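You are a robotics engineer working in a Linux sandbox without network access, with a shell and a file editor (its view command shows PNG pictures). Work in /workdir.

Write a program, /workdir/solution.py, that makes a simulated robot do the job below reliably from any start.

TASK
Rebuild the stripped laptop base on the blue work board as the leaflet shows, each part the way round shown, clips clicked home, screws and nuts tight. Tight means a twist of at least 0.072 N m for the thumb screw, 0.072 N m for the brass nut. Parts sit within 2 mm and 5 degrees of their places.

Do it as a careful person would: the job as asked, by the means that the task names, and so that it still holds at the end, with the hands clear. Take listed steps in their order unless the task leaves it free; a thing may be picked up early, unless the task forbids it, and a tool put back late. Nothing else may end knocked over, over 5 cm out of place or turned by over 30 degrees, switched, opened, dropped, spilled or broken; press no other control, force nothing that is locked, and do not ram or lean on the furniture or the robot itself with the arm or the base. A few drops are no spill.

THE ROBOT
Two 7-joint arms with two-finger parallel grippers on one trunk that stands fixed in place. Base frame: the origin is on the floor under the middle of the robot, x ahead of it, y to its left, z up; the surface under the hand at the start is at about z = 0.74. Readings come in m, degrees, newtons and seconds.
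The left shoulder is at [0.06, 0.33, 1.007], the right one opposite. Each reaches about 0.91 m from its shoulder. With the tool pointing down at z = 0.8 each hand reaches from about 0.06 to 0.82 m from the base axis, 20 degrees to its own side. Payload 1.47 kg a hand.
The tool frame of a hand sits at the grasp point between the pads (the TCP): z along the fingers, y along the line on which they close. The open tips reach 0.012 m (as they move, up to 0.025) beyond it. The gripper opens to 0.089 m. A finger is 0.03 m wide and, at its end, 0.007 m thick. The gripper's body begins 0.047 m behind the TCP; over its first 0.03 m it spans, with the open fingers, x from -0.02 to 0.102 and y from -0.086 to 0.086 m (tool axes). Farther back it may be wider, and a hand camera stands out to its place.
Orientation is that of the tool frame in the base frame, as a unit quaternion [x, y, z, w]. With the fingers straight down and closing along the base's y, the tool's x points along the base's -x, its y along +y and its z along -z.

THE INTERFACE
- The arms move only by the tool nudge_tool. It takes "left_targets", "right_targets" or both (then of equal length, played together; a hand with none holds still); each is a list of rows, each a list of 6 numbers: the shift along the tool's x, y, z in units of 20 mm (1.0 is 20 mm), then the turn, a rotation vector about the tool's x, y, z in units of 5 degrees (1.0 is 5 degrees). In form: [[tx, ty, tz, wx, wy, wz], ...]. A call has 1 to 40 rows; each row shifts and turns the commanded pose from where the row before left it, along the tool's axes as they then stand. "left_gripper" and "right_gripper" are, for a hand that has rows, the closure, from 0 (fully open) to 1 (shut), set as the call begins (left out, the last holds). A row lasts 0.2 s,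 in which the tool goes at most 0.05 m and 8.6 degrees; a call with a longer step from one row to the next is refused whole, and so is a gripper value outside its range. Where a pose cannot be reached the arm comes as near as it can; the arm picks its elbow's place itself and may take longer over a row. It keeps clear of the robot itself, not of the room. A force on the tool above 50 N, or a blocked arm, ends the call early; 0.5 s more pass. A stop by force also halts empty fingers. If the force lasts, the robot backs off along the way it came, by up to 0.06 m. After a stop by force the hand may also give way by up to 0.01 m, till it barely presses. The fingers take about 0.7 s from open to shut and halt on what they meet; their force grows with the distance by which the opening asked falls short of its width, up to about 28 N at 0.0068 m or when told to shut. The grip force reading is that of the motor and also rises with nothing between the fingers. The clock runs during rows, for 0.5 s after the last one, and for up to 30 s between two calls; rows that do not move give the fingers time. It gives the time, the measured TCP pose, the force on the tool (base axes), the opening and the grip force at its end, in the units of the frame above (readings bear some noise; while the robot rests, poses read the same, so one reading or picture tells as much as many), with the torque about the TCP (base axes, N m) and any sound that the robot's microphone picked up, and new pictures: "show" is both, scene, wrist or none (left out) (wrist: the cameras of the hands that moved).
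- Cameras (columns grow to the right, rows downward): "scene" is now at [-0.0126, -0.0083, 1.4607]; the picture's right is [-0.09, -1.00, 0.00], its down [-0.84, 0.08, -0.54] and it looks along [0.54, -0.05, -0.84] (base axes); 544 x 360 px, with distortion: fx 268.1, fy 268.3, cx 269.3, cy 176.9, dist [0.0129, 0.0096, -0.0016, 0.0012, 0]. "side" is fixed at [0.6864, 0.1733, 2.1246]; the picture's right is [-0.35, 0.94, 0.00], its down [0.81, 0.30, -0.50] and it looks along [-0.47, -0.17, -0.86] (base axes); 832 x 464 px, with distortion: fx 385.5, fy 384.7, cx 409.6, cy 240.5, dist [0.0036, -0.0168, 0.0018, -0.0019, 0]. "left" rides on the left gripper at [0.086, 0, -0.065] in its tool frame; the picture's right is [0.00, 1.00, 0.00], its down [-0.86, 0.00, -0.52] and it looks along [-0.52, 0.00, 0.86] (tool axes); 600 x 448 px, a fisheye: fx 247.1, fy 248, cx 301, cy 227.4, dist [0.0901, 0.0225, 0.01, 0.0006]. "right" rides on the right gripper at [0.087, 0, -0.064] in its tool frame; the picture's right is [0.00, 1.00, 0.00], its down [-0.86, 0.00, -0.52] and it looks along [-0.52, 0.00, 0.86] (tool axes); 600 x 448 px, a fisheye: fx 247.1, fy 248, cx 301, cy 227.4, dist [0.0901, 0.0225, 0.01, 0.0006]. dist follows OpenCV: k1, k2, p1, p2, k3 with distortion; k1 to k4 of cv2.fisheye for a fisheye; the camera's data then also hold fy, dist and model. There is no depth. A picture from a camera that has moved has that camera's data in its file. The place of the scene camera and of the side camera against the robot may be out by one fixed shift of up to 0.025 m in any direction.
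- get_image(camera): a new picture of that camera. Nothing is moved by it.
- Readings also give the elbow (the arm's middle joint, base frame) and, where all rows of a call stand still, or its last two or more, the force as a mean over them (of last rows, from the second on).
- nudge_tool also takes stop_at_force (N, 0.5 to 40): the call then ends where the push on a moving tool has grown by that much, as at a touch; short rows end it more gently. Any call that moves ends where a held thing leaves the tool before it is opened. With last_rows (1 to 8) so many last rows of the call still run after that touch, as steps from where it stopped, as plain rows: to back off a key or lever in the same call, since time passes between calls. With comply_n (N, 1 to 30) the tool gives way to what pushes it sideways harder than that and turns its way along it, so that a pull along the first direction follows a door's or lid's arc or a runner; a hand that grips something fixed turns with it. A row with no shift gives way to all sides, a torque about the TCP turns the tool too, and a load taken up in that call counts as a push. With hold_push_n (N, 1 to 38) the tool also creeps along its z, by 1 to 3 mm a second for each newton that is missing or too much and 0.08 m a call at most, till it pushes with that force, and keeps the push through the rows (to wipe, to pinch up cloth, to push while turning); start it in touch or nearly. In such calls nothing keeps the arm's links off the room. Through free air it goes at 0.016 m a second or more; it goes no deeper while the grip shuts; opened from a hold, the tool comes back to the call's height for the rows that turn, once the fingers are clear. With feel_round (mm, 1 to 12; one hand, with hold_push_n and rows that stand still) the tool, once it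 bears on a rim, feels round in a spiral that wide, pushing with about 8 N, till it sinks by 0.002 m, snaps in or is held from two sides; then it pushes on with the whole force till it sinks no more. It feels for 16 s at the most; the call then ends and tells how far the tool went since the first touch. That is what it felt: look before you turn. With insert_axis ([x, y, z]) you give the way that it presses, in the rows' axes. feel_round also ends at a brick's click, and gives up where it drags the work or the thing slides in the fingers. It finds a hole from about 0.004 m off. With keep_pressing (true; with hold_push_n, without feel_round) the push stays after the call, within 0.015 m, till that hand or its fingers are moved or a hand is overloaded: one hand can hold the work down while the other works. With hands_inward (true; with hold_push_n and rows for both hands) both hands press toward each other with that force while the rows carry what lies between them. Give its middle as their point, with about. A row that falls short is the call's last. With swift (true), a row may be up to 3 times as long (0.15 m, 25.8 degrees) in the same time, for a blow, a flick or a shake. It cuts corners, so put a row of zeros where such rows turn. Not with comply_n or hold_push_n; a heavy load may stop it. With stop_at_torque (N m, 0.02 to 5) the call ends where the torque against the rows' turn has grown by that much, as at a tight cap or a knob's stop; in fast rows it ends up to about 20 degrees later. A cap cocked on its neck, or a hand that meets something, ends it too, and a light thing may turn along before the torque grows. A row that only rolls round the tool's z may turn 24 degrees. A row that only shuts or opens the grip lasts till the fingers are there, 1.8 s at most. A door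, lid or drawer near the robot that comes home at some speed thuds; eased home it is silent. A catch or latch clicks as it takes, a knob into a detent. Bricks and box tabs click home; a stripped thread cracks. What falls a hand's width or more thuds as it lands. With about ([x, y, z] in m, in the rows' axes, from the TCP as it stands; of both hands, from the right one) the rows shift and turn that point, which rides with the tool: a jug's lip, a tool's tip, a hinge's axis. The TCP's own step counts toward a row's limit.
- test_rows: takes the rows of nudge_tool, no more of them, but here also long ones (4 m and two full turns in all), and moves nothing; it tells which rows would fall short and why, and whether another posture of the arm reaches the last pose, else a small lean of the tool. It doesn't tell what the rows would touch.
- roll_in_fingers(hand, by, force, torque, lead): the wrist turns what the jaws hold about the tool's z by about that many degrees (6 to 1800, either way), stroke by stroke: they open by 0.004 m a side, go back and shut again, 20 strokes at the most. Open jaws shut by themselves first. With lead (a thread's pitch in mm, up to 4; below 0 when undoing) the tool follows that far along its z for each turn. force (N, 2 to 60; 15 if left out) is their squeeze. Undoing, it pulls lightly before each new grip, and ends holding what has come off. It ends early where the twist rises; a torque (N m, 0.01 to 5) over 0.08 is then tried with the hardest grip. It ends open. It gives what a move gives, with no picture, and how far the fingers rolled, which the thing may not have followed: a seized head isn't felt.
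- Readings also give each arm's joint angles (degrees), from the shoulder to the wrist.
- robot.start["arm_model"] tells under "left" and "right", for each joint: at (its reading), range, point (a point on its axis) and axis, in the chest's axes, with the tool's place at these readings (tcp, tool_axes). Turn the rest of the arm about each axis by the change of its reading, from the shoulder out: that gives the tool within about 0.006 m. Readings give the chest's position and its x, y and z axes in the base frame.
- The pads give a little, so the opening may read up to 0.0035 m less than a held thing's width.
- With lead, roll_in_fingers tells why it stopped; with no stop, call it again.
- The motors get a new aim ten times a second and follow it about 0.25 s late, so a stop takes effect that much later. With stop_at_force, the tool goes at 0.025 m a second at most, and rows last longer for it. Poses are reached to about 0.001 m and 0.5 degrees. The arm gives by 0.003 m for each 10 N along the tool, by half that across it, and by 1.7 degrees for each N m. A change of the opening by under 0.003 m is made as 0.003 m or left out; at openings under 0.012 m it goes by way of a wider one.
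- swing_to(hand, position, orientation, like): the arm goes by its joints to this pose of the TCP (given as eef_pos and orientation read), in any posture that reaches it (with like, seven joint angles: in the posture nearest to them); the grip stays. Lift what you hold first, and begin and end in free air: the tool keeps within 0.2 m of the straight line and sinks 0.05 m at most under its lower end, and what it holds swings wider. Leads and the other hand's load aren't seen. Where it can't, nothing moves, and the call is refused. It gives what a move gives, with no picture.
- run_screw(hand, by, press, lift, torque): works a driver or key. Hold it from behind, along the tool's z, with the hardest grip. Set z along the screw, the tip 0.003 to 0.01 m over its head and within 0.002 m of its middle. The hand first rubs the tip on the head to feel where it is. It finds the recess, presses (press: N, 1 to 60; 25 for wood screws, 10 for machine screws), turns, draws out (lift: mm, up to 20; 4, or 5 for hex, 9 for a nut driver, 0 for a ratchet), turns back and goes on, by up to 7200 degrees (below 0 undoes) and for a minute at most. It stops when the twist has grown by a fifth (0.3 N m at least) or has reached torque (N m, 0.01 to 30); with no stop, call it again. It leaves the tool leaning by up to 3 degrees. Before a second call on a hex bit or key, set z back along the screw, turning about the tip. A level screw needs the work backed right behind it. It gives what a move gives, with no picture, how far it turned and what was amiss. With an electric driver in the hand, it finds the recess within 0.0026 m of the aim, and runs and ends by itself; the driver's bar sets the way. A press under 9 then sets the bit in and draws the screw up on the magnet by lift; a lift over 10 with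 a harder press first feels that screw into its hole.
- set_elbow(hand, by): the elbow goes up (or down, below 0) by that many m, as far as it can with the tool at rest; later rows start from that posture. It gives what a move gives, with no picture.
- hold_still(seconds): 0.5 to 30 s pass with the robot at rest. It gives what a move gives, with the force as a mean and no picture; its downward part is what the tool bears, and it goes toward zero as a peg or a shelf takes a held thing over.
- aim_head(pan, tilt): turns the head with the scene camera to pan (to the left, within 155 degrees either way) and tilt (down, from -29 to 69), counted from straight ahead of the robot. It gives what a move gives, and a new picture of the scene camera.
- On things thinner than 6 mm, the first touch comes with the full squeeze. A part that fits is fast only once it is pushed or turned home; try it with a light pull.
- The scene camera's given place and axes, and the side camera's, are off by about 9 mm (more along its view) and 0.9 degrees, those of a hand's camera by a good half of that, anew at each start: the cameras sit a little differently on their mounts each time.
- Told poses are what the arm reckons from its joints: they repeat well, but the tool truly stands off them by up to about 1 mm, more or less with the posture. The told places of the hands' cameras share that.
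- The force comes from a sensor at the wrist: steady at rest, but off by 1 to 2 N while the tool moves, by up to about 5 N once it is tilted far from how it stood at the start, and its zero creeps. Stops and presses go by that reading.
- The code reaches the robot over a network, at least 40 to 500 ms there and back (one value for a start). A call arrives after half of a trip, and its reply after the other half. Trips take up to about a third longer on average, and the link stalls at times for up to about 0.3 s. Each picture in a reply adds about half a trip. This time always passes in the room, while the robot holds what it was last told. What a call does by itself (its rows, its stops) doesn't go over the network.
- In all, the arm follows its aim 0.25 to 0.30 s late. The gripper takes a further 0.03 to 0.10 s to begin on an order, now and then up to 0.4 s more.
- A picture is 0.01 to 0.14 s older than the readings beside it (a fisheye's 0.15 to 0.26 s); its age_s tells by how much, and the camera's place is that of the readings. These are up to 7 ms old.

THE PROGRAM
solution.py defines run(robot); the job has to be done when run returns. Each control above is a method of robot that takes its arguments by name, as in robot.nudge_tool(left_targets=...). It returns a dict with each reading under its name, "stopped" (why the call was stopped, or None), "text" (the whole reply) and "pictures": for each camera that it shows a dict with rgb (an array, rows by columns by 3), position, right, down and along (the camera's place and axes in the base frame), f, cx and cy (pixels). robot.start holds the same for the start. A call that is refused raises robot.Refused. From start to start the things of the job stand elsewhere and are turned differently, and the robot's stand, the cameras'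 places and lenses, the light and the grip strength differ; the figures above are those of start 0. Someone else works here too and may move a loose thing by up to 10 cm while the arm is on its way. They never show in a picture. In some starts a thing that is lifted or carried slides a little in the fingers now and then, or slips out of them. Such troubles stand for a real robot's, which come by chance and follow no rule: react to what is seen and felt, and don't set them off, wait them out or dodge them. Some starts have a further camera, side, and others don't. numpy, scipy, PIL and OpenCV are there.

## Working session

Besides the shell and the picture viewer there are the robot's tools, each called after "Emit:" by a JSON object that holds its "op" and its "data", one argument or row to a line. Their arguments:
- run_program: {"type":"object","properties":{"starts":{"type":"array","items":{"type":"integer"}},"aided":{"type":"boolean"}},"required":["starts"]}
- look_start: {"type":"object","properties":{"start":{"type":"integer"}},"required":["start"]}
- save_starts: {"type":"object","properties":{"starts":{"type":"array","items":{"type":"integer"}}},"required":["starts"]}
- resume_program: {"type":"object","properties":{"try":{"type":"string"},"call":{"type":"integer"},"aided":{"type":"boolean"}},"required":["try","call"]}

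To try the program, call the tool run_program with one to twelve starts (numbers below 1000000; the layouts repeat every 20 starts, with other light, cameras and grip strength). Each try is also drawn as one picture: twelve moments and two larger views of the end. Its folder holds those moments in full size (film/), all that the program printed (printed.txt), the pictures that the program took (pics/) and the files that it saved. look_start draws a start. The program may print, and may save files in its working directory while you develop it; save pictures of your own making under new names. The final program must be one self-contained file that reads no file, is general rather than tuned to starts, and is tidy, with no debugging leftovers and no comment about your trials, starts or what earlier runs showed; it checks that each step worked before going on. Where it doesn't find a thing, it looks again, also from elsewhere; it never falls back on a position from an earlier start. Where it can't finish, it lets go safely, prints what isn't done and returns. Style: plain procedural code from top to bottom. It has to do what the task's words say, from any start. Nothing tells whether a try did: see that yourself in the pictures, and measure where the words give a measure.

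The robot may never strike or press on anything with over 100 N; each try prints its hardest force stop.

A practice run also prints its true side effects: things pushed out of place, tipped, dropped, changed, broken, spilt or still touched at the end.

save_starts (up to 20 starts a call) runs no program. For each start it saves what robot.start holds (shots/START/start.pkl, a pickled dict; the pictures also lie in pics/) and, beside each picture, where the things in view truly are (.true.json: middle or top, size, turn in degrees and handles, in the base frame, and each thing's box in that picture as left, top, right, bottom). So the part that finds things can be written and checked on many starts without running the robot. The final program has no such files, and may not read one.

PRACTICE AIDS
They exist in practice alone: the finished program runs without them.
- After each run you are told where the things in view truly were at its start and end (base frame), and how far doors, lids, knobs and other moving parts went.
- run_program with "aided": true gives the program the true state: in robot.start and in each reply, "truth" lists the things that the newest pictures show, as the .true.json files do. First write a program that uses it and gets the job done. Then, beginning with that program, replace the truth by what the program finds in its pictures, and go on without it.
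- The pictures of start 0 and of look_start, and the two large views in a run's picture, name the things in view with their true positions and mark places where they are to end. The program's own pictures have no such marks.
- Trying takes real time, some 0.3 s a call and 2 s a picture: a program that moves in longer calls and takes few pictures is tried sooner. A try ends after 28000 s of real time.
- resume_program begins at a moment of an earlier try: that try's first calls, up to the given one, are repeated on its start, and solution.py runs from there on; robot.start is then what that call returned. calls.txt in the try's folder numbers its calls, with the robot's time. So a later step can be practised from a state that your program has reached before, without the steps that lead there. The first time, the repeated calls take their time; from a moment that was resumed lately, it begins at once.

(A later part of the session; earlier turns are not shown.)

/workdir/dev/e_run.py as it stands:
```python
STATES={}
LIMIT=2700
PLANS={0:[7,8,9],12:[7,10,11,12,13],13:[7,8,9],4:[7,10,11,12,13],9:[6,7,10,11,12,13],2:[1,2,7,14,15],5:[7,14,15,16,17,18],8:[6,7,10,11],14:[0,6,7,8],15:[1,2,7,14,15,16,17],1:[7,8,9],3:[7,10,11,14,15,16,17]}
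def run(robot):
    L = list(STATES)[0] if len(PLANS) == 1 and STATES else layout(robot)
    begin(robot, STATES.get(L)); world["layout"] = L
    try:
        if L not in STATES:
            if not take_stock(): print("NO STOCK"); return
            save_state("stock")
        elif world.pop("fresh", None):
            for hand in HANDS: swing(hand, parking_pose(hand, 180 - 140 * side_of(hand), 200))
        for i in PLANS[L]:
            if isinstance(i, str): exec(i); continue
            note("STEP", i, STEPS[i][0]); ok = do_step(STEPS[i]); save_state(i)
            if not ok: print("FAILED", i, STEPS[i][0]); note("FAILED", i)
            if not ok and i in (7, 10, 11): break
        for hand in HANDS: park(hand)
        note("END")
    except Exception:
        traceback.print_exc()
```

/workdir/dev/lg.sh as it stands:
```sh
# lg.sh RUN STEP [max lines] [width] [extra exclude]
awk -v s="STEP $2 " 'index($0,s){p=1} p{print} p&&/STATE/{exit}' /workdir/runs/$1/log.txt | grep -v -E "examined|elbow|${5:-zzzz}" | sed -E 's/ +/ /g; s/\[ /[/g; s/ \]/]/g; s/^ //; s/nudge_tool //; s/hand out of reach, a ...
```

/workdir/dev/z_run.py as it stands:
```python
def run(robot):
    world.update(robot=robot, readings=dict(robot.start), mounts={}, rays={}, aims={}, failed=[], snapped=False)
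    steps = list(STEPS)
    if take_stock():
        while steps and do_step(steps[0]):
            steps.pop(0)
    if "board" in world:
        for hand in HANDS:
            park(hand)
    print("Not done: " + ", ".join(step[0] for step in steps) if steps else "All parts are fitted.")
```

```bash
cd /workdir/dev; sh lg.sh 013_start101 8 100 150 "host|in hand|slip"
```

```text
64 p029 139.0 STEP 8 screw
66 p030 146.5 plan right hand over [[-21.38 1.94 -10.4] r[4.1 89.9 -4.1]] 21.32 2.09 0.67
68 p031 150.9 plan right hand over [[-21.36 2.16 -10.4] r[4.5 89.9 -4.5]] 21.31 1.31 0.63
70 p031 155.3 down 0.59 [0.35 0.35 -0.59] 21.50 [0. 0.2 0.]
71 p031 157.0 shut [[-0.29 -0.28 0.49] r[0.1 -0. -0.2]] 11.90 [0. 0.3 0.] 27.9
76 p033 170.2 offered [-0.6 -0.89 -0.66] 0.78 [[-44.13 4.39 -29.83] r[-0.3 0. 0.1]]
78 p034 172.2 offered [-1.81 -0.76 -1.09] 0.70 [[-0.72 -0.05 -20.37] r[-0.3 0.3 0.]]
80 p034 175.7 down -0.10 [0.34 0.28 0.1] 20.90 [0.8 -0.5 0.2]
81 p034 176.8 shut [[-0.28 -0.38 -0.02] r[-0.1 -0.2 -0.2]] 11.90 [0.5 -0.4 0.3] 21.5
91 p037 194.7 touch [[-0.13 0.2 3.74] r[0.1 0.2 -0.2]] [-0.1 0.1 0.4] [0.05 0.03 0.02] 11.90
92 p037 201.7 !! the left went: [-0.001, 0.0008, -0.0013] | stopped in row 3 (left hand): it sank and bears again, or is held from two sides; 
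92 p037 201.7 felt [[-0.63 -0.8 2.45] r[0.4 -0.6 0.2]] [0.3 -0.7 0.1]
93 p037 203.0 eased [[-0.63 -0.8 2.45] r[0.4 -0.6 0.2]] [-0.2 0.3 2.7]
94 p037 206.9 !! left OOR: row 14 (row 14: joint 6, 7 at its end ; short by 0.0 m and 12.0 degrees)
94 p037 206.9 turned [[-1.1 0. 0.71] r[0.7 -0.8 -177.2]] [-0.1 -3.5 6.] [0. -0.05 0.01]
95 p037 208.7 pulled [[-1.1 0. 0.71] r[1. -0.5 -177.2]] [1.7 -5.8 -4.2]
100 p038 215.1 !! left OOR: row 1 (row 1: joint 6, 7 at its end ; short by 0.023 m and 1.0 degrees)
100 p038 215.1 UNWIND 1 [[57.02 2.27 -4.43] r[0.6 0.5 -0.4]] [-10.8 87.2 96.6 113.2 94.5 -94.5 -175.4]
101 p038 216.2 !! left OOR: row 2 (row 2: joint 6, 7 at its end ; short by 0.021 m and 0.0 degrees)
104 p039 222.5 CHECK screw [[0.94 1.2 1.93] r[-0. -1.4 -90.1]] 0.55 3.93 TRUE [-65. 123. 14.] yaw -112.0 tilt 0
106 p039 227.4 set -0.91 6.02 [-0.1 -0.3 0.1] [32.1 10.2 10. 138. -3.2 31.8 -62.8]
108 p039 235.5 stroke 49.59 [1.04 0.24 -0.61] 11.90 [3.3 0.4 0.1] [0.07 -0.11 0.03]
110 p039 243.8 stroke 49.71 [0.94 0.24 -0.41] 12.50 [3.1 -0.5 0.] [0.12 -0.03 0.05]
112 p039 252.1 stroke 49.26 [1.04 0.04 -0.11] 11.90 [2.7 1. 0.] [0.02 -0.04 0.03]
114 p039 260.6 stroke 49.77 [0.54 0.04 -0.61] 12.50 [0.8 -0.5 -0.1] [0.08 -0.02 0.03]
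116 p039 271.9 !! roll_in_fingers fingers rolled: 120.0 | strokes: 2
116 p039 271.9 rolled [1.34 0.64 -0.41] 18.80 [0. -0.3 0.2] [20.2 10.9 21.5 137.6 -7.5 32.6 -94.8]
118 p039 280.5 stroke 49.63 [0.74 0.04 0.19] 11.90 [3. 2.2 0.3] [0.16 -0.06 0.01]
120 p039 288.6 stroke 50.00 [-0.46 -0.26 -0.11] 11.90 [0.8 0.7 0.1] [0.13 -0.02 0.01]
122 p039 297.1 stroke 49.87 [-0.36 -0.16 0.09] 12.50 [2.8 0.4 0.] [0.02 -0.03 0.08]
124 p039 305.4 !! stopped in row 14 (left hand): the held thing left the tool; 
124 p039 305.4 stroke 49.47 [-0.76 -2.76 3.09] 9.90 [-0.6 -0.3 1.5] [0.08 0. 0.02]
126 p039 318.5 !! roll_in_fingers fingers rolled: 2.0 | strokes: 2 | stopped: the twist at the wrist rose to the torque asked for
126 p039 318.5 rolled [0.54 0.04 -0.21] 19.10 [-0.2 -0.2 0.1] [22.4 10.7 19.4 137.7 -6.5 32.5 -26.2]
128 p039 333.0 !! roll_in_fingers fingers rolled: 22.0 | strokes: 2 | stopped: the twist at the wrist rose to the torque asked for
128 p039 333.0 rolled [-0.06 0.64 -0.41] 19.10 [0.2 -0.4 0.2] [24.9 10.4 17. 137.9 -5.5 32.2 -3.6]
132 p041 336.8 CHECK screw [[-2.1 3.78 -3.93] r[0.7 -2.3 -89.9]] 0.44 0.43 TRUE [-64. 122. 11.] yaw 148.0 tilt 0
135 p042 345.5 plan right put [[0. 0. 31.43] r[127.3 -127.3 -0.]] 21.30 0.09 0.38
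137 p043 348.3 plan right put [[-0. -0. 31.43] r[-127.3 127.3 0.]] 21.30 0.02 0.50
139 p043 352.8 down 0.11 [0.42 -0.38 -0.11] 20.90 [0.1 0.5 0.1]
140 p043 353.9 shut [[-0.46 0.47 0.21] r[0.1 -0.1 -0.1]] 4.10 [0. 0.7 0.2] 0.1
145 p044 365.4 plan left put [[0. -0. 31.43] r[-127.3 127.3 -0.]] 21.30 0.04 0.48
147 p045 368.2 plan left put [[0. 0. 31.43] r[-127.3 127.3 0.]] 21.30 0.03 0.60
151 p047 372.8 CHECK screw [[1.26 0.35 0.8] r[-0.3 0.2 -88.1]] 0.53 1.47 TRUE [-64. 122. 11.] yaw 148.0 tilt 0
153 p047 377.7 set 0.60 5.99 [-0.1 0. -0.1] [19.8 10.9 22.2 137.3 -7.6 33. 22.7]
155 p047 382.3 !! stopped in row 5 (left hand): the held thing left the tool; 
155 p047 382.3 stroke 261.63 [-0.07 -2.06 2.7] 10.40 [-0.1 -0.5 0.8] [0.1 -0.05 0.02]
157 p047 395.5 !! roll_in_fingers fingers rolled: 2.0 | strokes: 2 | stopped: the twist at the wrist rose to the torque asked for
157 p047 395.5 rolled [0.33 0.24 -0.3] 18.80 [0.4 -0.2 0.2] [19.9 10.9 21.9 137.6 -7.4 32.4 17.2]
159 p047 409.3 !! roll_in_fingers fingers rolled: 17.0 | strokes: 2 | stopped: the twist at the wrist rose to the torque asked for
159 p047 409.3 rolled [0.03 -0.06 0.1] 19.10 [0. -0.6 0.1] [11.6 11.6 30. 137.5 -10.4 32.7 -45.4]
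163 p049 413.1 CHECK screw [[0.39 -0.65 1.52] r[0.3 0.6 -88.]] 0.57 4.04 TRUE [-65. 122. 11.] yaw 132.0 tilt 0
166 p050 421.8 plan right put [[-0. 0. 31.43] r[-127.3 127.3 -0.]] 21.30 0.28 0.53
168 p051 425.7 plan right put [[0. 0. 31.43] r[127.3 -127.3 0.]] 21.30 0.04 0.53
170 p051 430.1 down -0.20 [0.18 0.06 0.2] 21.50 [0.3 0.8 0.]
171 p051 431.6 shut [[-0.16 -0.06 -0.1] r[-0.1 -0.1 0.1]] 4.90 [0.2 0.7 0.] 0.0
176 p052 443.0 plan left put [[-0. 0. 31.43] r[127.3 127.3 -0.]] 21.30 0.16 0.60
178 p053 445.8 plan left put [[-0. 0. 31.43] r[127.3 127.3 0.]] 21.30 0.05 0.62
180 p053 450.1 down -0.74 [-0.43 0.18 0.74] 21.20 [0. -0.6 0.1]
181 p053 451.3 shut [[0.45 -0.18 -0.64] r[0.2 -0.1 -0.]] 4.30 [-0.3 -0.4 -0.1] 0.0
191 p057 462.3 found screw [[475.78 161.9 762.29] r[111.3 29.8 -109.6]] 1.01
199 p061 473.4 found screw [[197.87 226.8 749.66] r[-69.5 -161.9 -2.7]] 1.60
199 p061 473.4 found screw [[191.21 173.75 746.07] r[0.1 86. -0.]] 1.29
207 p065 485.2 found screw [[341.59 8.27 758.3] r[-1.6 91. 1.5]] 2.32
207 p065 485.2 found screw [[473.43 158.43 761.55] r[69.9 65.5 -73.7]] 1.14
218 p070 505.4 found screw [[192.44 -9.19 746.63] r[1.3 93.4 -1.4]] 1.21
218 p070 505.4 found screw [[191.71 -217.87 746.34] r[-2.7 92.4 2.6]] 1.11
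226 p074 517.7 found screw [[546.39 -130.28 760.46] r[73.6 68.8 -70.9]] 1.54
226 p074 517.7 found screw [[400.18 -120.83 754.52] r[-2.1 90.1 1.9]] 1.19
235 p078 532.0 found screw [[199.72 265.48 746.24] r[-69.4 68.8 69.9]] 3.09
235 p078 532.0 found screw [[195.35 449.22 746.42] r[-21.2 88.9 21.2]] 0.96
237 p078 543.0 !! right OOR: row 20 (row 20: the arm would meet the other arm; short by 0.034 m and 2.0 degrees)
237 p078 543.0 UNWIND 1 [[33.44 -6.47 -31.83] r[-0.2 -0. 2.2]] [69.2 44.5 11.6 75. -9.1 61.5 173.6]
238 p078 544.0 !! right OOR: row 1 (row 1: the arm would meet the other arm; short by 0.031 m and 0.0 degrees)
239 p078 545.4 !! swing_to stopped: it found no way there; nothing moved
241 p078 549.1 !! right OOR: row 5 (row 5: the arm would meet the robot's body; short by 0.005 m and 7.0 degrees)
242 p079 549.1 plan right hand over [[-21.44 0.15 -10.4] r[0.3 90. -0.3]] 21.37 3.30 0.41
243 p079 553.9 !! right OOR: row 16 (row 16: the arm would meet the robot's body; short by 0.002 m and 8.0 degrees)
243 p079 553.9 UNWIND 1 [[-18.74 24.47 -34.19] r[-0.3 -0.2 139.5]] [50.5 52.9 43.9 75.5 -37.6 66.1 52.2]
244 p079 555.9 !! right OOR: row 2 (row 2: the arm would meet the other arm; short by 0.042 m and 0.0 degrees)
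245 p079 557.3 !! swing_to stopped: it found no way there; nothing moved
247 p079 559.4 !! right OOR: row 2 (row 2: the arm would meet the other arm; short by 0.003 m and 7.0 degrees)
248 p080 559.4 moved? 0.09
249 p080 562.0 !! right OOR: row 1 (row 1: the arm would meet the other arm; short by 0.005 m and 8.0 degrees) | the left upper arm leant on something
249 p080 562.0 UNWIND 1 [[62.84 21.16 -53.53] r[0.3 -0.7 132.1]] [49.7 50.9 45.6 73.4 -36.1 70.7 43.3]
250 p080 563.2 !! the left upper arm leant on something, up to 9 N
251 p080 564.6 !! swing_to stopped: it found no way there; nothing moved
253 p080 565.6 TIME LIMIT
```

```bash
cd /workdir/dev; sh lg.sh 013_start103 12 60 150 "host|in hand|slip|plan";  sh lg.sh 013_start103 13 60 150 "host|in hand|slip|plan"; sh lg.sh 013_start109 12 60 150 "host|in hand|slip|plan"
```

```text
107 p043 231.4 STEP 12 nut
114 p045 249.1 down -0.41 [-0.61 -0.17 0.41] 21.10 [0.3 -0.1 -0.5]
115 p045 250.4 shut [[0.38 0.21 -0.01] r[0.2 0.1 0.2]] 12.00 [0.3 -0.1 -0.2] 18.8
122 p048 265.8 touch [[-0.17 -0.28 3.2] r[-0.3 0. 0.2]] [0. 0.1 0.1] [-0.02 0.01 0.01] 12.00
123 p048 270.3 turned [[0.16 -0.35 -0.1] r[0. -0.3 -105.]] [0.8 -1. 3.8] [0.03 0.02 0.01]
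124 p048 272.2 pulled [[0.56 -0.85 -1.] r[0.1 -0. -105.1]] [0.4 -0.5 -2.7]
130 p050 278.9 CHECK nut [[0.04 -0.06 3.14] r[-0.4 0.4 0.6]] 0.65 2.91 TRUE [43. -14. 26.] yaw -88.0 tilt 0
132 p050 284.2 set -0.57 5.00 [0. 0.2 0.1] [32.9 34.6 -6.1 97.9 4.6 47.9 -123.1]
134 p050 291.9 stroke 49.90 [-0.32 -0.12 0.43] 12.00 [1.1 0.5 -0.5] [-0.03 -0.08 0.01]
136 p050 300.4 stroke 49.89 [-0.32 -0.02 0.23] 12.00 [0.4 0.9 -0.5] [-0.02 -0.06 0.]
138 p050 308.4 stroke 50.02 [-0.32 -0.22 0.03] 12.00 [-0.6 0.5 -0.3] [-0.05 -0.03 -0.01]
140 p050 316.3 stroke 50.01 [0.08 -0.32 0.23] 11.20 [-0.2 0.3 -0.2] [-0.02 -0.11 0.]
142 p050 327.3 !! roll_in_fingers fingers rolled: 120.0 | strokes: 2
142 p050 327.3 rolled [-0.22 -0.22 0.23] 19.20 [-0.1 0.4 -0.7] [23.2 34.6 5.4 97.9 -4.4 47.9 -97.]
144 p050 334.6 stroke 49.75 [-0.22 0.08 0.13] 12.00 [-0.3 0.5 -0.4] [-0.03 -0.06 -0.02]
146 p050 343.4 stroke 49.85 [0.08 0.28 0.33] 11.20 [0. 0.3 -0.2] [0. -0.03 -0.01]
148 p050 351.5 stroke 49.74 [-0.12 0.08 -0.27] 11.50 [-0.8 1.1 -0.4] [-0.05 -0.04 0.]
150 p050 360.0 stroke 49.84 [0.08 0.38 0.43] 12.00 [0.3 0.3 -0.7] [0. -0.03 -0.03]
152 p050 373.7 !! roll_in_fingers fingers rolled: 1.0 | strokes: 2 | stopped: the twist at the wrist rose to the torque asked for
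152 p050 373.7 rolled [-0.22 -0.12 0.23] 18.40 [-0.1 0.4 -0.9] [32.6 34.6 -5.7 97.9 4.8 47.8 -37.5]
154 p050 387.6 !! roll_in_fingers fingers rolled: 1.0 | strokes: 2 | stopped: the twist at the wrist rose to the torque asked for
154 p050 387.6 rolled [0.38 -0.42 -0.37] 18.40 [0.2 0.3 -0.6] [38.5 35.3 -12.7 97.6 9.8 48.2 3.1]
158 p052 391.8 CHECK nut [[-0.06 -0.27 0.34] r[-1.3 0.3 0.7]] 0.69 3.04 TRUE [42. -14. 23.] yaw -39.0 tilt 0
158 p052 391.8 STATE 12 real 2126
158 p052 391.8 STEP 13 nut
165 p054 408.0 down 0.24 [-0.33 -0.17 -0.24] 22.10 [-0.1 -0.2 0.6]
166 p054 409.3 shut [[0.21 0.13 0.34] r[0.1 0.2 -0.]] 12.00 [0.1 -0.2 0.6] 20.7
173 p057 423.7 touch [[-0.3 -0.08 2.95] r[-0.3 -0.1 0.]] [0.1 -0.2 0.6] [0. 0.01 0.] 11.50
174 p057 428.2 turned [[0.7 0.51 0.5] r[-0.3 -0.1 -104.6]] [-0.2 0.9 4.3] [0. 0.07 0.]
175 p057 430.0 pulled [[0.32 0.26 -1.] r[-0.1 -0. -104.9]] [-1.2 1.2 -2.6]
181 p059 436.8 CHECK nut [[0.34 0.92 -0.75] r[1. 0.2 -119.8]] 0.49 1.88 TRUE [43. -71. 26.] yaw 54.0 tilt 0
183 p059 442.3 set -0.43 5.00 [-0.2 -0.2 0.1] [34.6 39.4 -3. 89.5 2.4 51.2 118.6]
185 p059 449.9 stroke 49.75 [-0. 0.21 0.17] 11.50 [-0.3 0.4 0.4] [-0.01 0.04 0.]
187 p059 457.7 stroke 49.92 [0.1 0.21 -0.13] 12.00 [-0.3 0.2 0.2] [-0.06 -0.02 0.]
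189 p059 465.8 stroke 49.93 [0.1 0.11 -0.23] 12.00 [0.1 0.1 0.4] [-0.02 0.02 -0.02]
191 p059 475.4 stroke 49.89 [-0.5 0.21 -0.33] 11.20 [0.2 2.8 0.2] [0.02 -0.05 0.]
193 p059 486.3 !! roll_in_fingers fingers rolled: 120.0 | strokes: 2
193 p059 486.3 rolled [-0.5 0.21 -0.83] 19.20 [-0.1 -0.1 0.] [35.2 39.5 -3.7 89.5 3.3 51.1 98.]
195 p059 495.9 stroke 49.93 [0.1 0.11 0.67] 11.50 [-0.4 0.7 0.] [-0.04 0.05 -0.02]
197 p059 503.9 stroke 49.57 [0.3 0.61 0.67] 12.00 [-1. 2.2 0.2] [0.05 0.07 -0.03]
199 p059 511.2 !! stopped in row 8 (right hand): the torque grew by the amount asked; 
199 p059 511.2 stroke 208.76 [0.2 -0.39 0.97] 11.20 [-0.6 -0.5 0.3] [-0.06 -0.01 -0.04]
200 p059 511.2 TIME LIMIT
105 p043 188.1 STEP 12 nut
111 p045 199.3 down -0.70 [0.46 -0.5 0.7] 21.20 [-0.2 0.3 0.3]
112 p045 200.4 shut [[-0.46 0.5 -0.6] r[0.2 -0. -0.]] 11.90 [-0.2 0.4 0.3] 19.5
119 p048 213.3 touch [[0.35 -0.06 3.71] r[0. -0.4 0.1]] [-0.1 0.2 0.3] [-0.05 0. 0.] 11.90
120 p048 217.6 turned [[-0.32 -0.87 0.9] r[-0.2 -0.6 -104.5]] [0.8 0.4 3.5] [-0.05 -0.03 0.01]
121 p048 219.2 pulled [[-0.23 -0.11 -2.4] r[-0.4 -0.3 -104.9]] [-0.2 0.2 -2.1]
127 p050 224.8 CHECK nut [[-0.08 0.13 3.04] r[0.1 -0. 60.3]] 0.75 3.65 TRUE [92. -163. 26.] yaw 129.0 tilt 0
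129 p050 229.4 set -0.17 5.00 [0.1 0.5 0.1] [60.2 29.8 -36. 113.4 24.8 44.6 103.]
131 p050 236.7 stroke 49.97 [0. 0.25 -0.67] 11.30 [0. 0.2 -0.1] [-0.09 0.05 -0.02]
133 p050 244.2 stroke 49.89 [0.2 0.25 -0.67] 11.60 [-0.9 -0.2 0.2] [-0.04 0. -0.01]
135 p050 252.7 stroke 50.01 [0.1 -0.15 -0.67] 11.90 [0. -0.3 0.1] [0.06 -0.01 -0.01]
137 p050 260.4 stroke 50.14 [-0.3 -0.05 -0.47] 11.90 [-0.1 0.2 0.2] [-0.02 -0.03 -0.01]
139 p050 270.7 !! roll_in_fingers fingers rolled: 120.0 | strokes: 2
139 p050 270.7 rolled [-0.5 0.05 0.23] 18.80 [0.2 0.1 0.2] [47.4 26. -21.9 114.5 14.4 41.9 89.9]
141 p050 278.6 stroke 49.76 [0.4 -0.05 -0.67] 11.60 [-0.4 0.5 -0.1] [-0.06 0.04 -0.01]
143 p050 286.2 stroke 50.02 [0.2 -0.25 -0.57] 11.90 [-0.2 0.7 0.] [-0.02 0.03 -0.01]
145 p050 293.8 stroke 49.97 [0.4 -0.55 -0.87] 11.90 [-0.7 0.9 0.2] [-0.11 -0.03 0.01]
147 p050 301.8 stroke 49.74 [0.1 0.05 -0.57] 11.90 [-0.4 -0.6 0.4] [-0.06 0.02 -0.02]
149 p050 315.3 !! roll_in_fingers fingers rolled: 2.0 | strokes: 2 | stopped: the twist at the wrist rose to the torque asked for
149 p050 315.3 rolled [0.6 -0.55 -0.37] 18.30 [0.3 0.4 0.3] [35.5 24.9 -9.5 114.4 6. 41.3 33.]
151 p050 328.8 !! roll_in_fingers fingers rolled: 11.0 | strokes: 2 | stopped: the twist at the wrist rose to the torque asked for
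151 p050 328.8 rolled [0.2 0.05 0.13] 18.30 [0.3 0.2 -0.1] [28. 24.3 -1.4 114.8 0.7 40.7 -4.]
155 p052 332.3 CHECK nut [[-0.27 0.14 0.05] r[1.1 0. 59.8]] 0.60 2.40 TRUE [92. -164. 23.] yaw -171.0 tilt 0
155 p052 332.3 STATE 12 real 1849
```

```bash
cd /workdir/dev; sh lg.sh 013_start108 11 40 170 "host"; sh lg.sh 013_start114 11 50 170 "host"; sh lg.sh 013_start103 11 20 170 "host"
```

```text
85 p036 154.1 STEP 11 heat sink
86 p036 158.3 UNWIND 0 [[14.65 444.42 -25.01] r[0.1 -0. 59.6]] [98.7 15.7 -129.2 139.4 15.7 51.7 25.3]
163 p072 252.9 STATE 11 real 981
84 p036 170.9 STEP 11 heat sink
86 p037 174.8 plan right put [[1.5 -0. 27.76] r[-180. 0. 0.]] 14.80 1.86 0.50
88 p038 177.7 plan right put [[1.5 0. 27.76] r[180. -0. -0.]] 14.80 1.86 0.49
90 p038 183.5 down 0.09 [-0.32 -0.1 -0.09] 14.80 [-0.4 -0.1 0.]
91 p038 184.7 shut [[0.2 0.24 0.58] r[-0.1 0.1 0.1]] 5.80 [0. -0.3 0.3] 26.8
92 p039 184.7 in hand [-0.1 -0.04 -0.37] [-1.33 -1.67 0.54]
93 p039 186.9 !! stopped in row 4 (right hand): the held thing left the tool; 
93 p039 186.9 LOST heat sink [[452.28 -239.7 767.46] r[13.2 -2.1 150.5]] 0.00
93 p039 186.9 LOST heat sink [[452.28 -239.7 767.46] r[13.2 -2.1 150.5]] 0.00
95 p040 188.9 plan right put [[1.5 -0. 27.76] r[-180. 0. -0.]] 14.80 2.10 0.54
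97 p041 191.8 plan right put [[1.5 0. 27.76] r[-180. 0. 0.]] 14.80 2.07 0.51
99 p041 197.1 down 0.82 [0.05 0.6 -0.82] 14.40 [-0.4 0.3 -0.2]
100 p041 198.3 shut [[-0.16 -0.64 0.7] r[-0.1 0.1 0.1]] 6.10 [-0.1 0.5 0.] 27.3
101 p042 198.3 in hand [0.28 -0.1 -0.56] [-0.04 -0.43 0.22]
103 p042 201.9 !! stopped in row 4 (right hand): the held thing left the tool; 
103 p042 201.9 LOST heat sink [[458.83 -218.5 798.26] r[7.5 -5.1 134.2]] 0.00
113 p047 213.2 found heat sink [[456.55 -249.14 756.73] r[1.9 -7.9 159.9]] 4.60
115 p048 219.3 plan right put [[1.5 0. 27.76] r[-180. 0. 0.]] 14.80 2.50 0.52
117 p049 222.1 plan right put [[1.5 0. 27.76] r[180. -0. -0.]] 14.80 2.48 0.47
119 p049 227.6 down -1.01 [-0.25 -0.22 1.01] 14.80 [-0.3 0. 0.1]
120 p049 229.2 shut [[0.94 -0.12 1.74] r[0.1 0. -0.1]] 0.00 [-0.1 -0.7 3.6] 22.0
124 p050 238.1 plan right put [[1.5 0. 27.76] r[-0. -180. 0.]] 14.80 2.88 0.61
126 p051 241.1 plan right put [[1.5 0. 27.76] r[-0. -180. 0.]] 14.80 2.78 0.74
128 p051 246.5 down 0.68 [0.15 0.07 -0.68] 15.10 [-0.3 -0.1 0.]
129 p051 247.7 shut [[0.03 -0.15 0.66] r[-0.1 -0.1 0.2]] 5.80 [-0.7 -0.2 0.] 27.3
130 p052 247.7 in hand [-0.65 -0.01 -0.13] [-0.24 1.9 0.47]
131 p052 249.7 !! stopped in row 3 (right hand): the held thing left the tool; 
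131 p052 249.7 LOST heat sink [[455.43 -250.8 766.07] r[10.5 -5.3 155.7]] 0.00
131 p052 249.7 LOST heat sink [[455.43 -250.8 766.07] r[10.5 -5.3 155.7]] 0.00
133 p053 251.9 plan right put [[1.5 0. 27.76] r[0. 180. 0.]] 14.80 2.92 0.62
135 p054 254.9 plan right put [[1.5 0. 27.76] r[-0. -180. -0.]] 14.80 2.74 0.74
137 p054 260.1 down -0.25 [-0.11 -0.27 0.25] 14.80 [-0.3 0.1 0.]
138 p054 261.4 shut [[0.17 0.14 -0.26] r[-0.1 0.2 -0.2]] 6.10 [-0.2 0. 0.] 26.8
139 p055 261.4 in hand [-0.03 0. 0.17] [-0.36 0.17 0.47]
144 p057 272.2 slip 0.19 0.18 [-0.05 0.07 0.05] [-0.84 -0.39 0.14]
145 p057 277.0 touch [[-0.25 0.71 1.65] r[0.2 -0. -0.2]] [-0.1 -0.2 0.3] [0.02 0.03 0.] 6.10
150 p059 282.6 CHECK heat sink [[0.32 0.54 1.06] r[-0.8 0.8 -0.9]] 0.53 2.17 TRUE [135. -151. 12.] yaw -90.0 tilt 0
150 p059 282.6 STATE 11 real 1300
85 p036 189.4 STEP 11 heat sink
86 p036 193.5 UNWIND 0 [[-16.72 401.78 -84.76] r[-0.1 0.4 74.1]] [92.7 18.9 -123.5 139.6 19.7 52.5 23.]
90 p037 202.6 plan right put [[1.5 0. 27.76] r[180. -0. 0.]] 14.80 0.76 0.61
92 p038 205.8 plan right put [[1.5 0. 27.76] r[180. -0. 0.]] 14.80 0.76 0.55
94 p038 211.6 down 0.21 [0.23 0.51 -0.21] 15.20 [-0.1 0.3 0.3]
95 p038 213.1 shut [[-0.32 -0.11 -0.84] r[0.2 0. -0.2]] 6.10 [0. 0.4 0.3] 26.8
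96 p039 213.1 in hand [-0.07 0.18 0.39] [0.1 -0.3 -0.22]
101 p041 220.2 slip 0.14 0.14 [0.05 -0.04 -0.27] [-0.43 -0.52 -0.06]
102 p041 225.3 touch [[0.36 0.28 1.34] r[-0.1 -0.4 -0.1]] [-0.8 -0.2 0.9] [-0.01 -0.14 -0.01] 6.10
107 p043 231.4 CHECK heat sink [[0.69 0.08 0.87] r[0.9 -1.6 -0.4]] 0.55 3.53 TRUE [85. -51. 12.] yaw -90.0 tilt 0
107 p043 231.4 STATE 11 real 1041
```

```bash
cd /workdir/dev; sh lg.sh 013_start105 14 75 160 "host|plan"; sh lg.sh 013_start100 14 20 160 "host|plan"
```

```text
105 p043 203.4 STEP 14 memory
112 p045 217.7 down 0.17 [-0.43 -0.2 -0.17] 38.90 [0.4 -0.2 0.]
113 p045 219.3 shut [[0.43 0.1 0.37] r[-0.1 0.1 0.]] 30.00 [0.4 -0.1 0.2] 27.4
114 p046 219.3 in hand [-0.2 0.16 0.03] [-0.03 0.13 0.04]
116 p046 222.9 !! stopped in row 6 (left hand): the held thing left the tool; 
116 p046 222.9 LOST memory [[505.69 101.16 794.96] r[-0. 0.2 0.2]] 21.60
126 p051 233.5 found memory [[465.48 101.33 757.53] r[-4. -16.5 -24.2]] 3.14
134 p054 247.9 down 4.53 [-0.11 -0.77 -4.53] 33.60 [0.5 0.5 1.9]
142 p056 265.2 down 3.39 [-0.04 0.94 -3.39] 28.10 [0.2 0.1 1.5]
154 p060 292.3 down 5.46 [-0.73 -0.23 -5.46] 34.10 [0.5 -0.2 1.]
174 p069 320.8 UNWIND 0 [[-97.92 59.39 -0.76] r[-0.2 0. 12.]] [137.2 -26.2 -107. 121.3 -31.3 54.7 4.4]
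231 p094 400.2 down -0.04 [0.34 -0.31 0.04] 38.90 [1. -0.5 -0.1]
232 p094 401.8 shut [[-0.34 0.41 0.06] r[-0.1 -0.4 -0.]] 30.00 [0.7 -0.5 0.2] 27.3
233 p095 401.8 in hand [-0.24 -0.01 0.28] [-0.34 0.24 -0.03]
238 p097 408.5 slip 0.10 0.09 [-1.19 0.12 1.2] [-0.29 -1.05 0.35]
239 p097 411.9 touch [[0.42 0.4 0.18] r[0.1 0. -0.]] [0.7 0. -0.2] [0.04 0.12 0.] 30.00
244 p099 416.6 CHECK memory [[0.3 0.05 -0.35] r[0.2 -0.1 -0.1]] 0.64 2.82 TRUE [-43. 30. 14.] yaw -90.0 tilt 0
246 p099 424.4 pressed 26 [-1.16 0.98 -0.11] [0.3 0.1 3.2]
247 p099 427.8 !! heard: snap | stops so far: 1, the hardest at 50 N | stopped in row 14 (left hand): the force on the tool passed its limit at 50 N (the readin
247 p099 427.8 pressed 38 [-0.66 0.68 -1.01] [1. -0.4 1.5]
248 p099 429.7 !! stops so far: 1, the hardest at 50 N
248 p099 429.7 STATE 14 real 1774
102 p043 230.9 STEP 14 memory
109 p045 247.7 down -0.09 [-0.34 0.55 0.09] 38.80 [-0.2 0. 0.3]
110 p045 249.1 shut [[0.34 -0.45 0.31] r[-0. -0.1 0.1]] 30.00 [-0.3 0.1 0.4] 22.5
111 p046 249.1 in hand [-0.2 -0.02 -0.28] [-0.01 0.04 0.23]
116 p048 257.0 slip 0.11 0.10 [-0.64 0. 0.62] [-0.02 -0.31 -0.04]
117 p048 261.1 touch [[0.36 -0.76 0.07] r[0.2 -0.1 -0.1]] [0.1 0.1 1.] [-0.02 -0.01 0.] 30.00
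122 p050 267.4 CHECK memory [[0.24 -0.38 0.22] r[-0.3 -0.1 -0.2]] 0.71 2.93 TRUE [-94. -71. 14.] yaw -90.0 tilt 0
124 p050 276.1 !! heard: snap
124 p050 276.1 pressed 26 [-1.14 0.87 -0.88] [-1. 1.6 3.]
125 p050 278.3 STATE 14 real 1246
```

```bash
cd /workdir/dev; ls -la; wc -l p*.py z_run.py e_run.py devhead* 2>/dev/null; cat mk.sh build.sh
```

```text
total 108464
drwxr-xr-x 3 agent agent     4096 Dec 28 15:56 .
drwxr-xr-x 7 agent agent     4096 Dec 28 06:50 ..
-rw-r--r-- 1 agent agent     4991 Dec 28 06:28 ba.py
-rw-r--r-- 1 agent agent    16101 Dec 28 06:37 ba_left.pkl
-rw-r--r-- 1 agent agent     8445 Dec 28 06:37 ba_right.pkl
-rw-r--r-- 1 agent agent     2895 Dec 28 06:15 base.py
-rw-r--r-- 1 agent agent      182 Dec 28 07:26 build.sh
-rw-r--r-- 1 agent agent 60536164 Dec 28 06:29 cal_005_start0.pkl
-rw-r--r-- 1 agent agent 47621812 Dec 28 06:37 cal_006_start0.pkl
-rw-r--r-- 1 agent agent   904302 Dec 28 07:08 col0.pkl
-rw-r--r-- 1 agent agent  1449845 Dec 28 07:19 col1.pkl
-rw-r--r-- 1 agent agent     3184 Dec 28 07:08 colstat.py
-rw-r--r-- 1 agent agent    98991 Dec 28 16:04 core.py
-rw-r--r-- 1 agent agent     1809 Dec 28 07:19 cs2.py
-rw-r--r-- 1 agent agent     3821 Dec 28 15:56 data.py
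-rw-r--r-- 1 agent agent     4145 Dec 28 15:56 devhead.py
-rw-r--r-- 1 agent agent      406 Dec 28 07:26 e1.py
-rw-r--r-- 1 agent agent     1838 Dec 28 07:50 e2.py
-rw-r--r-- 1 agent agent     1026 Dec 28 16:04 e_run.py
-rw-r--r-- 1 agent agent      353 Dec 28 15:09 ed.py
-rw-r--r-- 1 agent agent     4069 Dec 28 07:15 found008_0.pkl
-rw-r--r-- 1 agent agent     4069 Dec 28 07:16 found008_2.pkl
-rw-r--r-- 1 agent agent     4069 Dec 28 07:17 found008_3.pkl
-rw-r--r-- 1 agent agent     4069 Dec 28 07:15 found008_4.pkl
-rw-r--r-- 1 agent agent     4069 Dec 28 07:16 found008_5.pkl
-rw-r--r-- 1 agent agent     4069 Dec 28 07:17 found008_9.pkl
-rw-r--r-- 1 agent agent     1762 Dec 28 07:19 gt.py
-rw-r--r-- 1 agent agent     3726 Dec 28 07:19 gt008_0.pkl
-rw-r--r-- 1 agent agent     3726 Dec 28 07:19 gt008_2.pkl
-rw-r--r-- 1 agent agent     3726 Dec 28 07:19 gt008_3.pkl
-rw-r--r-- 1 agent agent     3726 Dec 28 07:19 gt008_4.pkl
-rw-r--r-- 1 agent agent     3726 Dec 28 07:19 gt008_5.pkl
-rw-r--r-- 1 agent agent     3726 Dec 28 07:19 gt008_9.pkl
-rw-r--r-- 1 agent agent      694 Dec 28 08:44 jt.py
-rw-r--r-- 1 agent agent      450 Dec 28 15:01 lg.sh
-rw-r--r-- 1 agent agent     1053 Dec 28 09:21 lint.py
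-rw-r--r-- 1 agent agent     4047 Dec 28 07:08 mfit.py
-rw-r--r-- 1 agent agent      121 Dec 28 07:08 mk.sh
-rw-r--r-- 1 agent agent     1546 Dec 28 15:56 mkrun.py
-rw-r--r-- 1 agent agent     1404 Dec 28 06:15 mot.py
-rw-r--r-- 1 agent agent     4069 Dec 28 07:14 mounts008.pkl
drwxr-xr-x 2 agent agent     4096 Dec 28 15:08 old
-rw-r--r-- 1 agent agent     2898 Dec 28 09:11 p1_geom.py
-rw-r--r-- 1 agent agent    11397 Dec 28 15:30 p2_models.py
-rw-r--r-- 1 agent agent     1633 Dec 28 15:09 p2b_colour.py
-rw-r--r-- 1 agent agent     1494 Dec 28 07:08 p2c_tones.py
-rw-r--r-- 1 agent agent     8689 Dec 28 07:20 p3_fit.py
-rw-r--r-- 1 agent agent     8394 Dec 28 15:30 p4_robot.py
-rw-r--r-- 1 agent agent    19543 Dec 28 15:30 p5_look.py
-rw-r--r-- 1 agent agent     1768 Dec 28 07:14 p6_calib.py
-rw-r--r-- 1 agent agent    11018 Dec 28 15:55 p7_plan.py
-rw-r--r-- 1 agent agent    10560 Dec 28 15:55 p8_about.py
-rw-r--r-- 1 agent agent    21597 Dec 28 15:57 p9_handle.py
-rw-r--r-- 1 agent agent      973 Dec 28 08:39 rep.py
-rw-r--r-- 1 agent agent    18780 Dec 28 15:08 sd.pkl
-rw-r--r-- 1 agent agent     1437 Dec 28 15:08 sd.py
-rw-r--r-- 1 agent agent    50526 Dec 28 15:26 sl.pkl
-rw-r--r-- 1 agent agent      345 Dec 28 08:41 t.py
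-rw-r--r-- 1 agent agent     2238 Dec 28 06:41 t1.py
-rw-r--r-- 1 agent agent     2040 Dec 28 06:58 t2.py
-rw-r--r-- 1 agent agent      973 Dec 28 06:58 t2h.py
-rw-r--r-- 1 agent agent      628 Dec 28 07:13 tc.py
-rw-r--r-- 1 agent agent      710 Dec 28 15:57 td.py
-rw-r--r-- 1 agent agent     1791 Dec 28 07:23 tf.py
-rw-r--r-- 1 agent agent     1224 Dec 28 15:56 tk.py
-rw-r--r-- 1 agent agent     2006 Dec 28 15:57 ts.py
-rw-r--r-- 1 agent agent     1225 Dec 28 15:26 tsl.py
-rw-r--r-- 1 agent agent     1509 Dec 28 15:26 tsl2.py
-rw-r--r-- 1 agent agent     1151 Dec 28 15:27 tsl3.py
-rw-r--r-- 1 agent agent      757 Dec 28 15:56 tsl4.py
-rw-r--r-- 1 agent agent     3695 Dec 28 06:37 view.py
-rw-r--r-- 1 agent agent      418 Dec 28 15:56 z_run.py
    95 p1_geom.py
   208 p2_models.py
    33 p2b_colour.py
    31 p2c_tones.py
   152 p3_fit.py
   197 p4_robot.py
   351 p5_look.py
    33 p6_calib.py
   209 p7_plan.py
   219 p8_about.py
   425 p9_handle.py
    10 z_run.py
    21 e_run.py
    51 devhead.py
  2035 total
cd /workdir/dev; cat p1_geom.py p2_models.py p2b_colour.py p2c_tones.py p3_fit.py $(ls p[4-9]*.py 2>/dev/null) > core.py
cd /workdir/dev; sh mk.sh; cat core.py devhead.py $1 > ../solution.py; python -c "import ast;ast.parse(open('../solution.py').read())"; python -m pyflakes ../solution.py 2>/dev/null
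```

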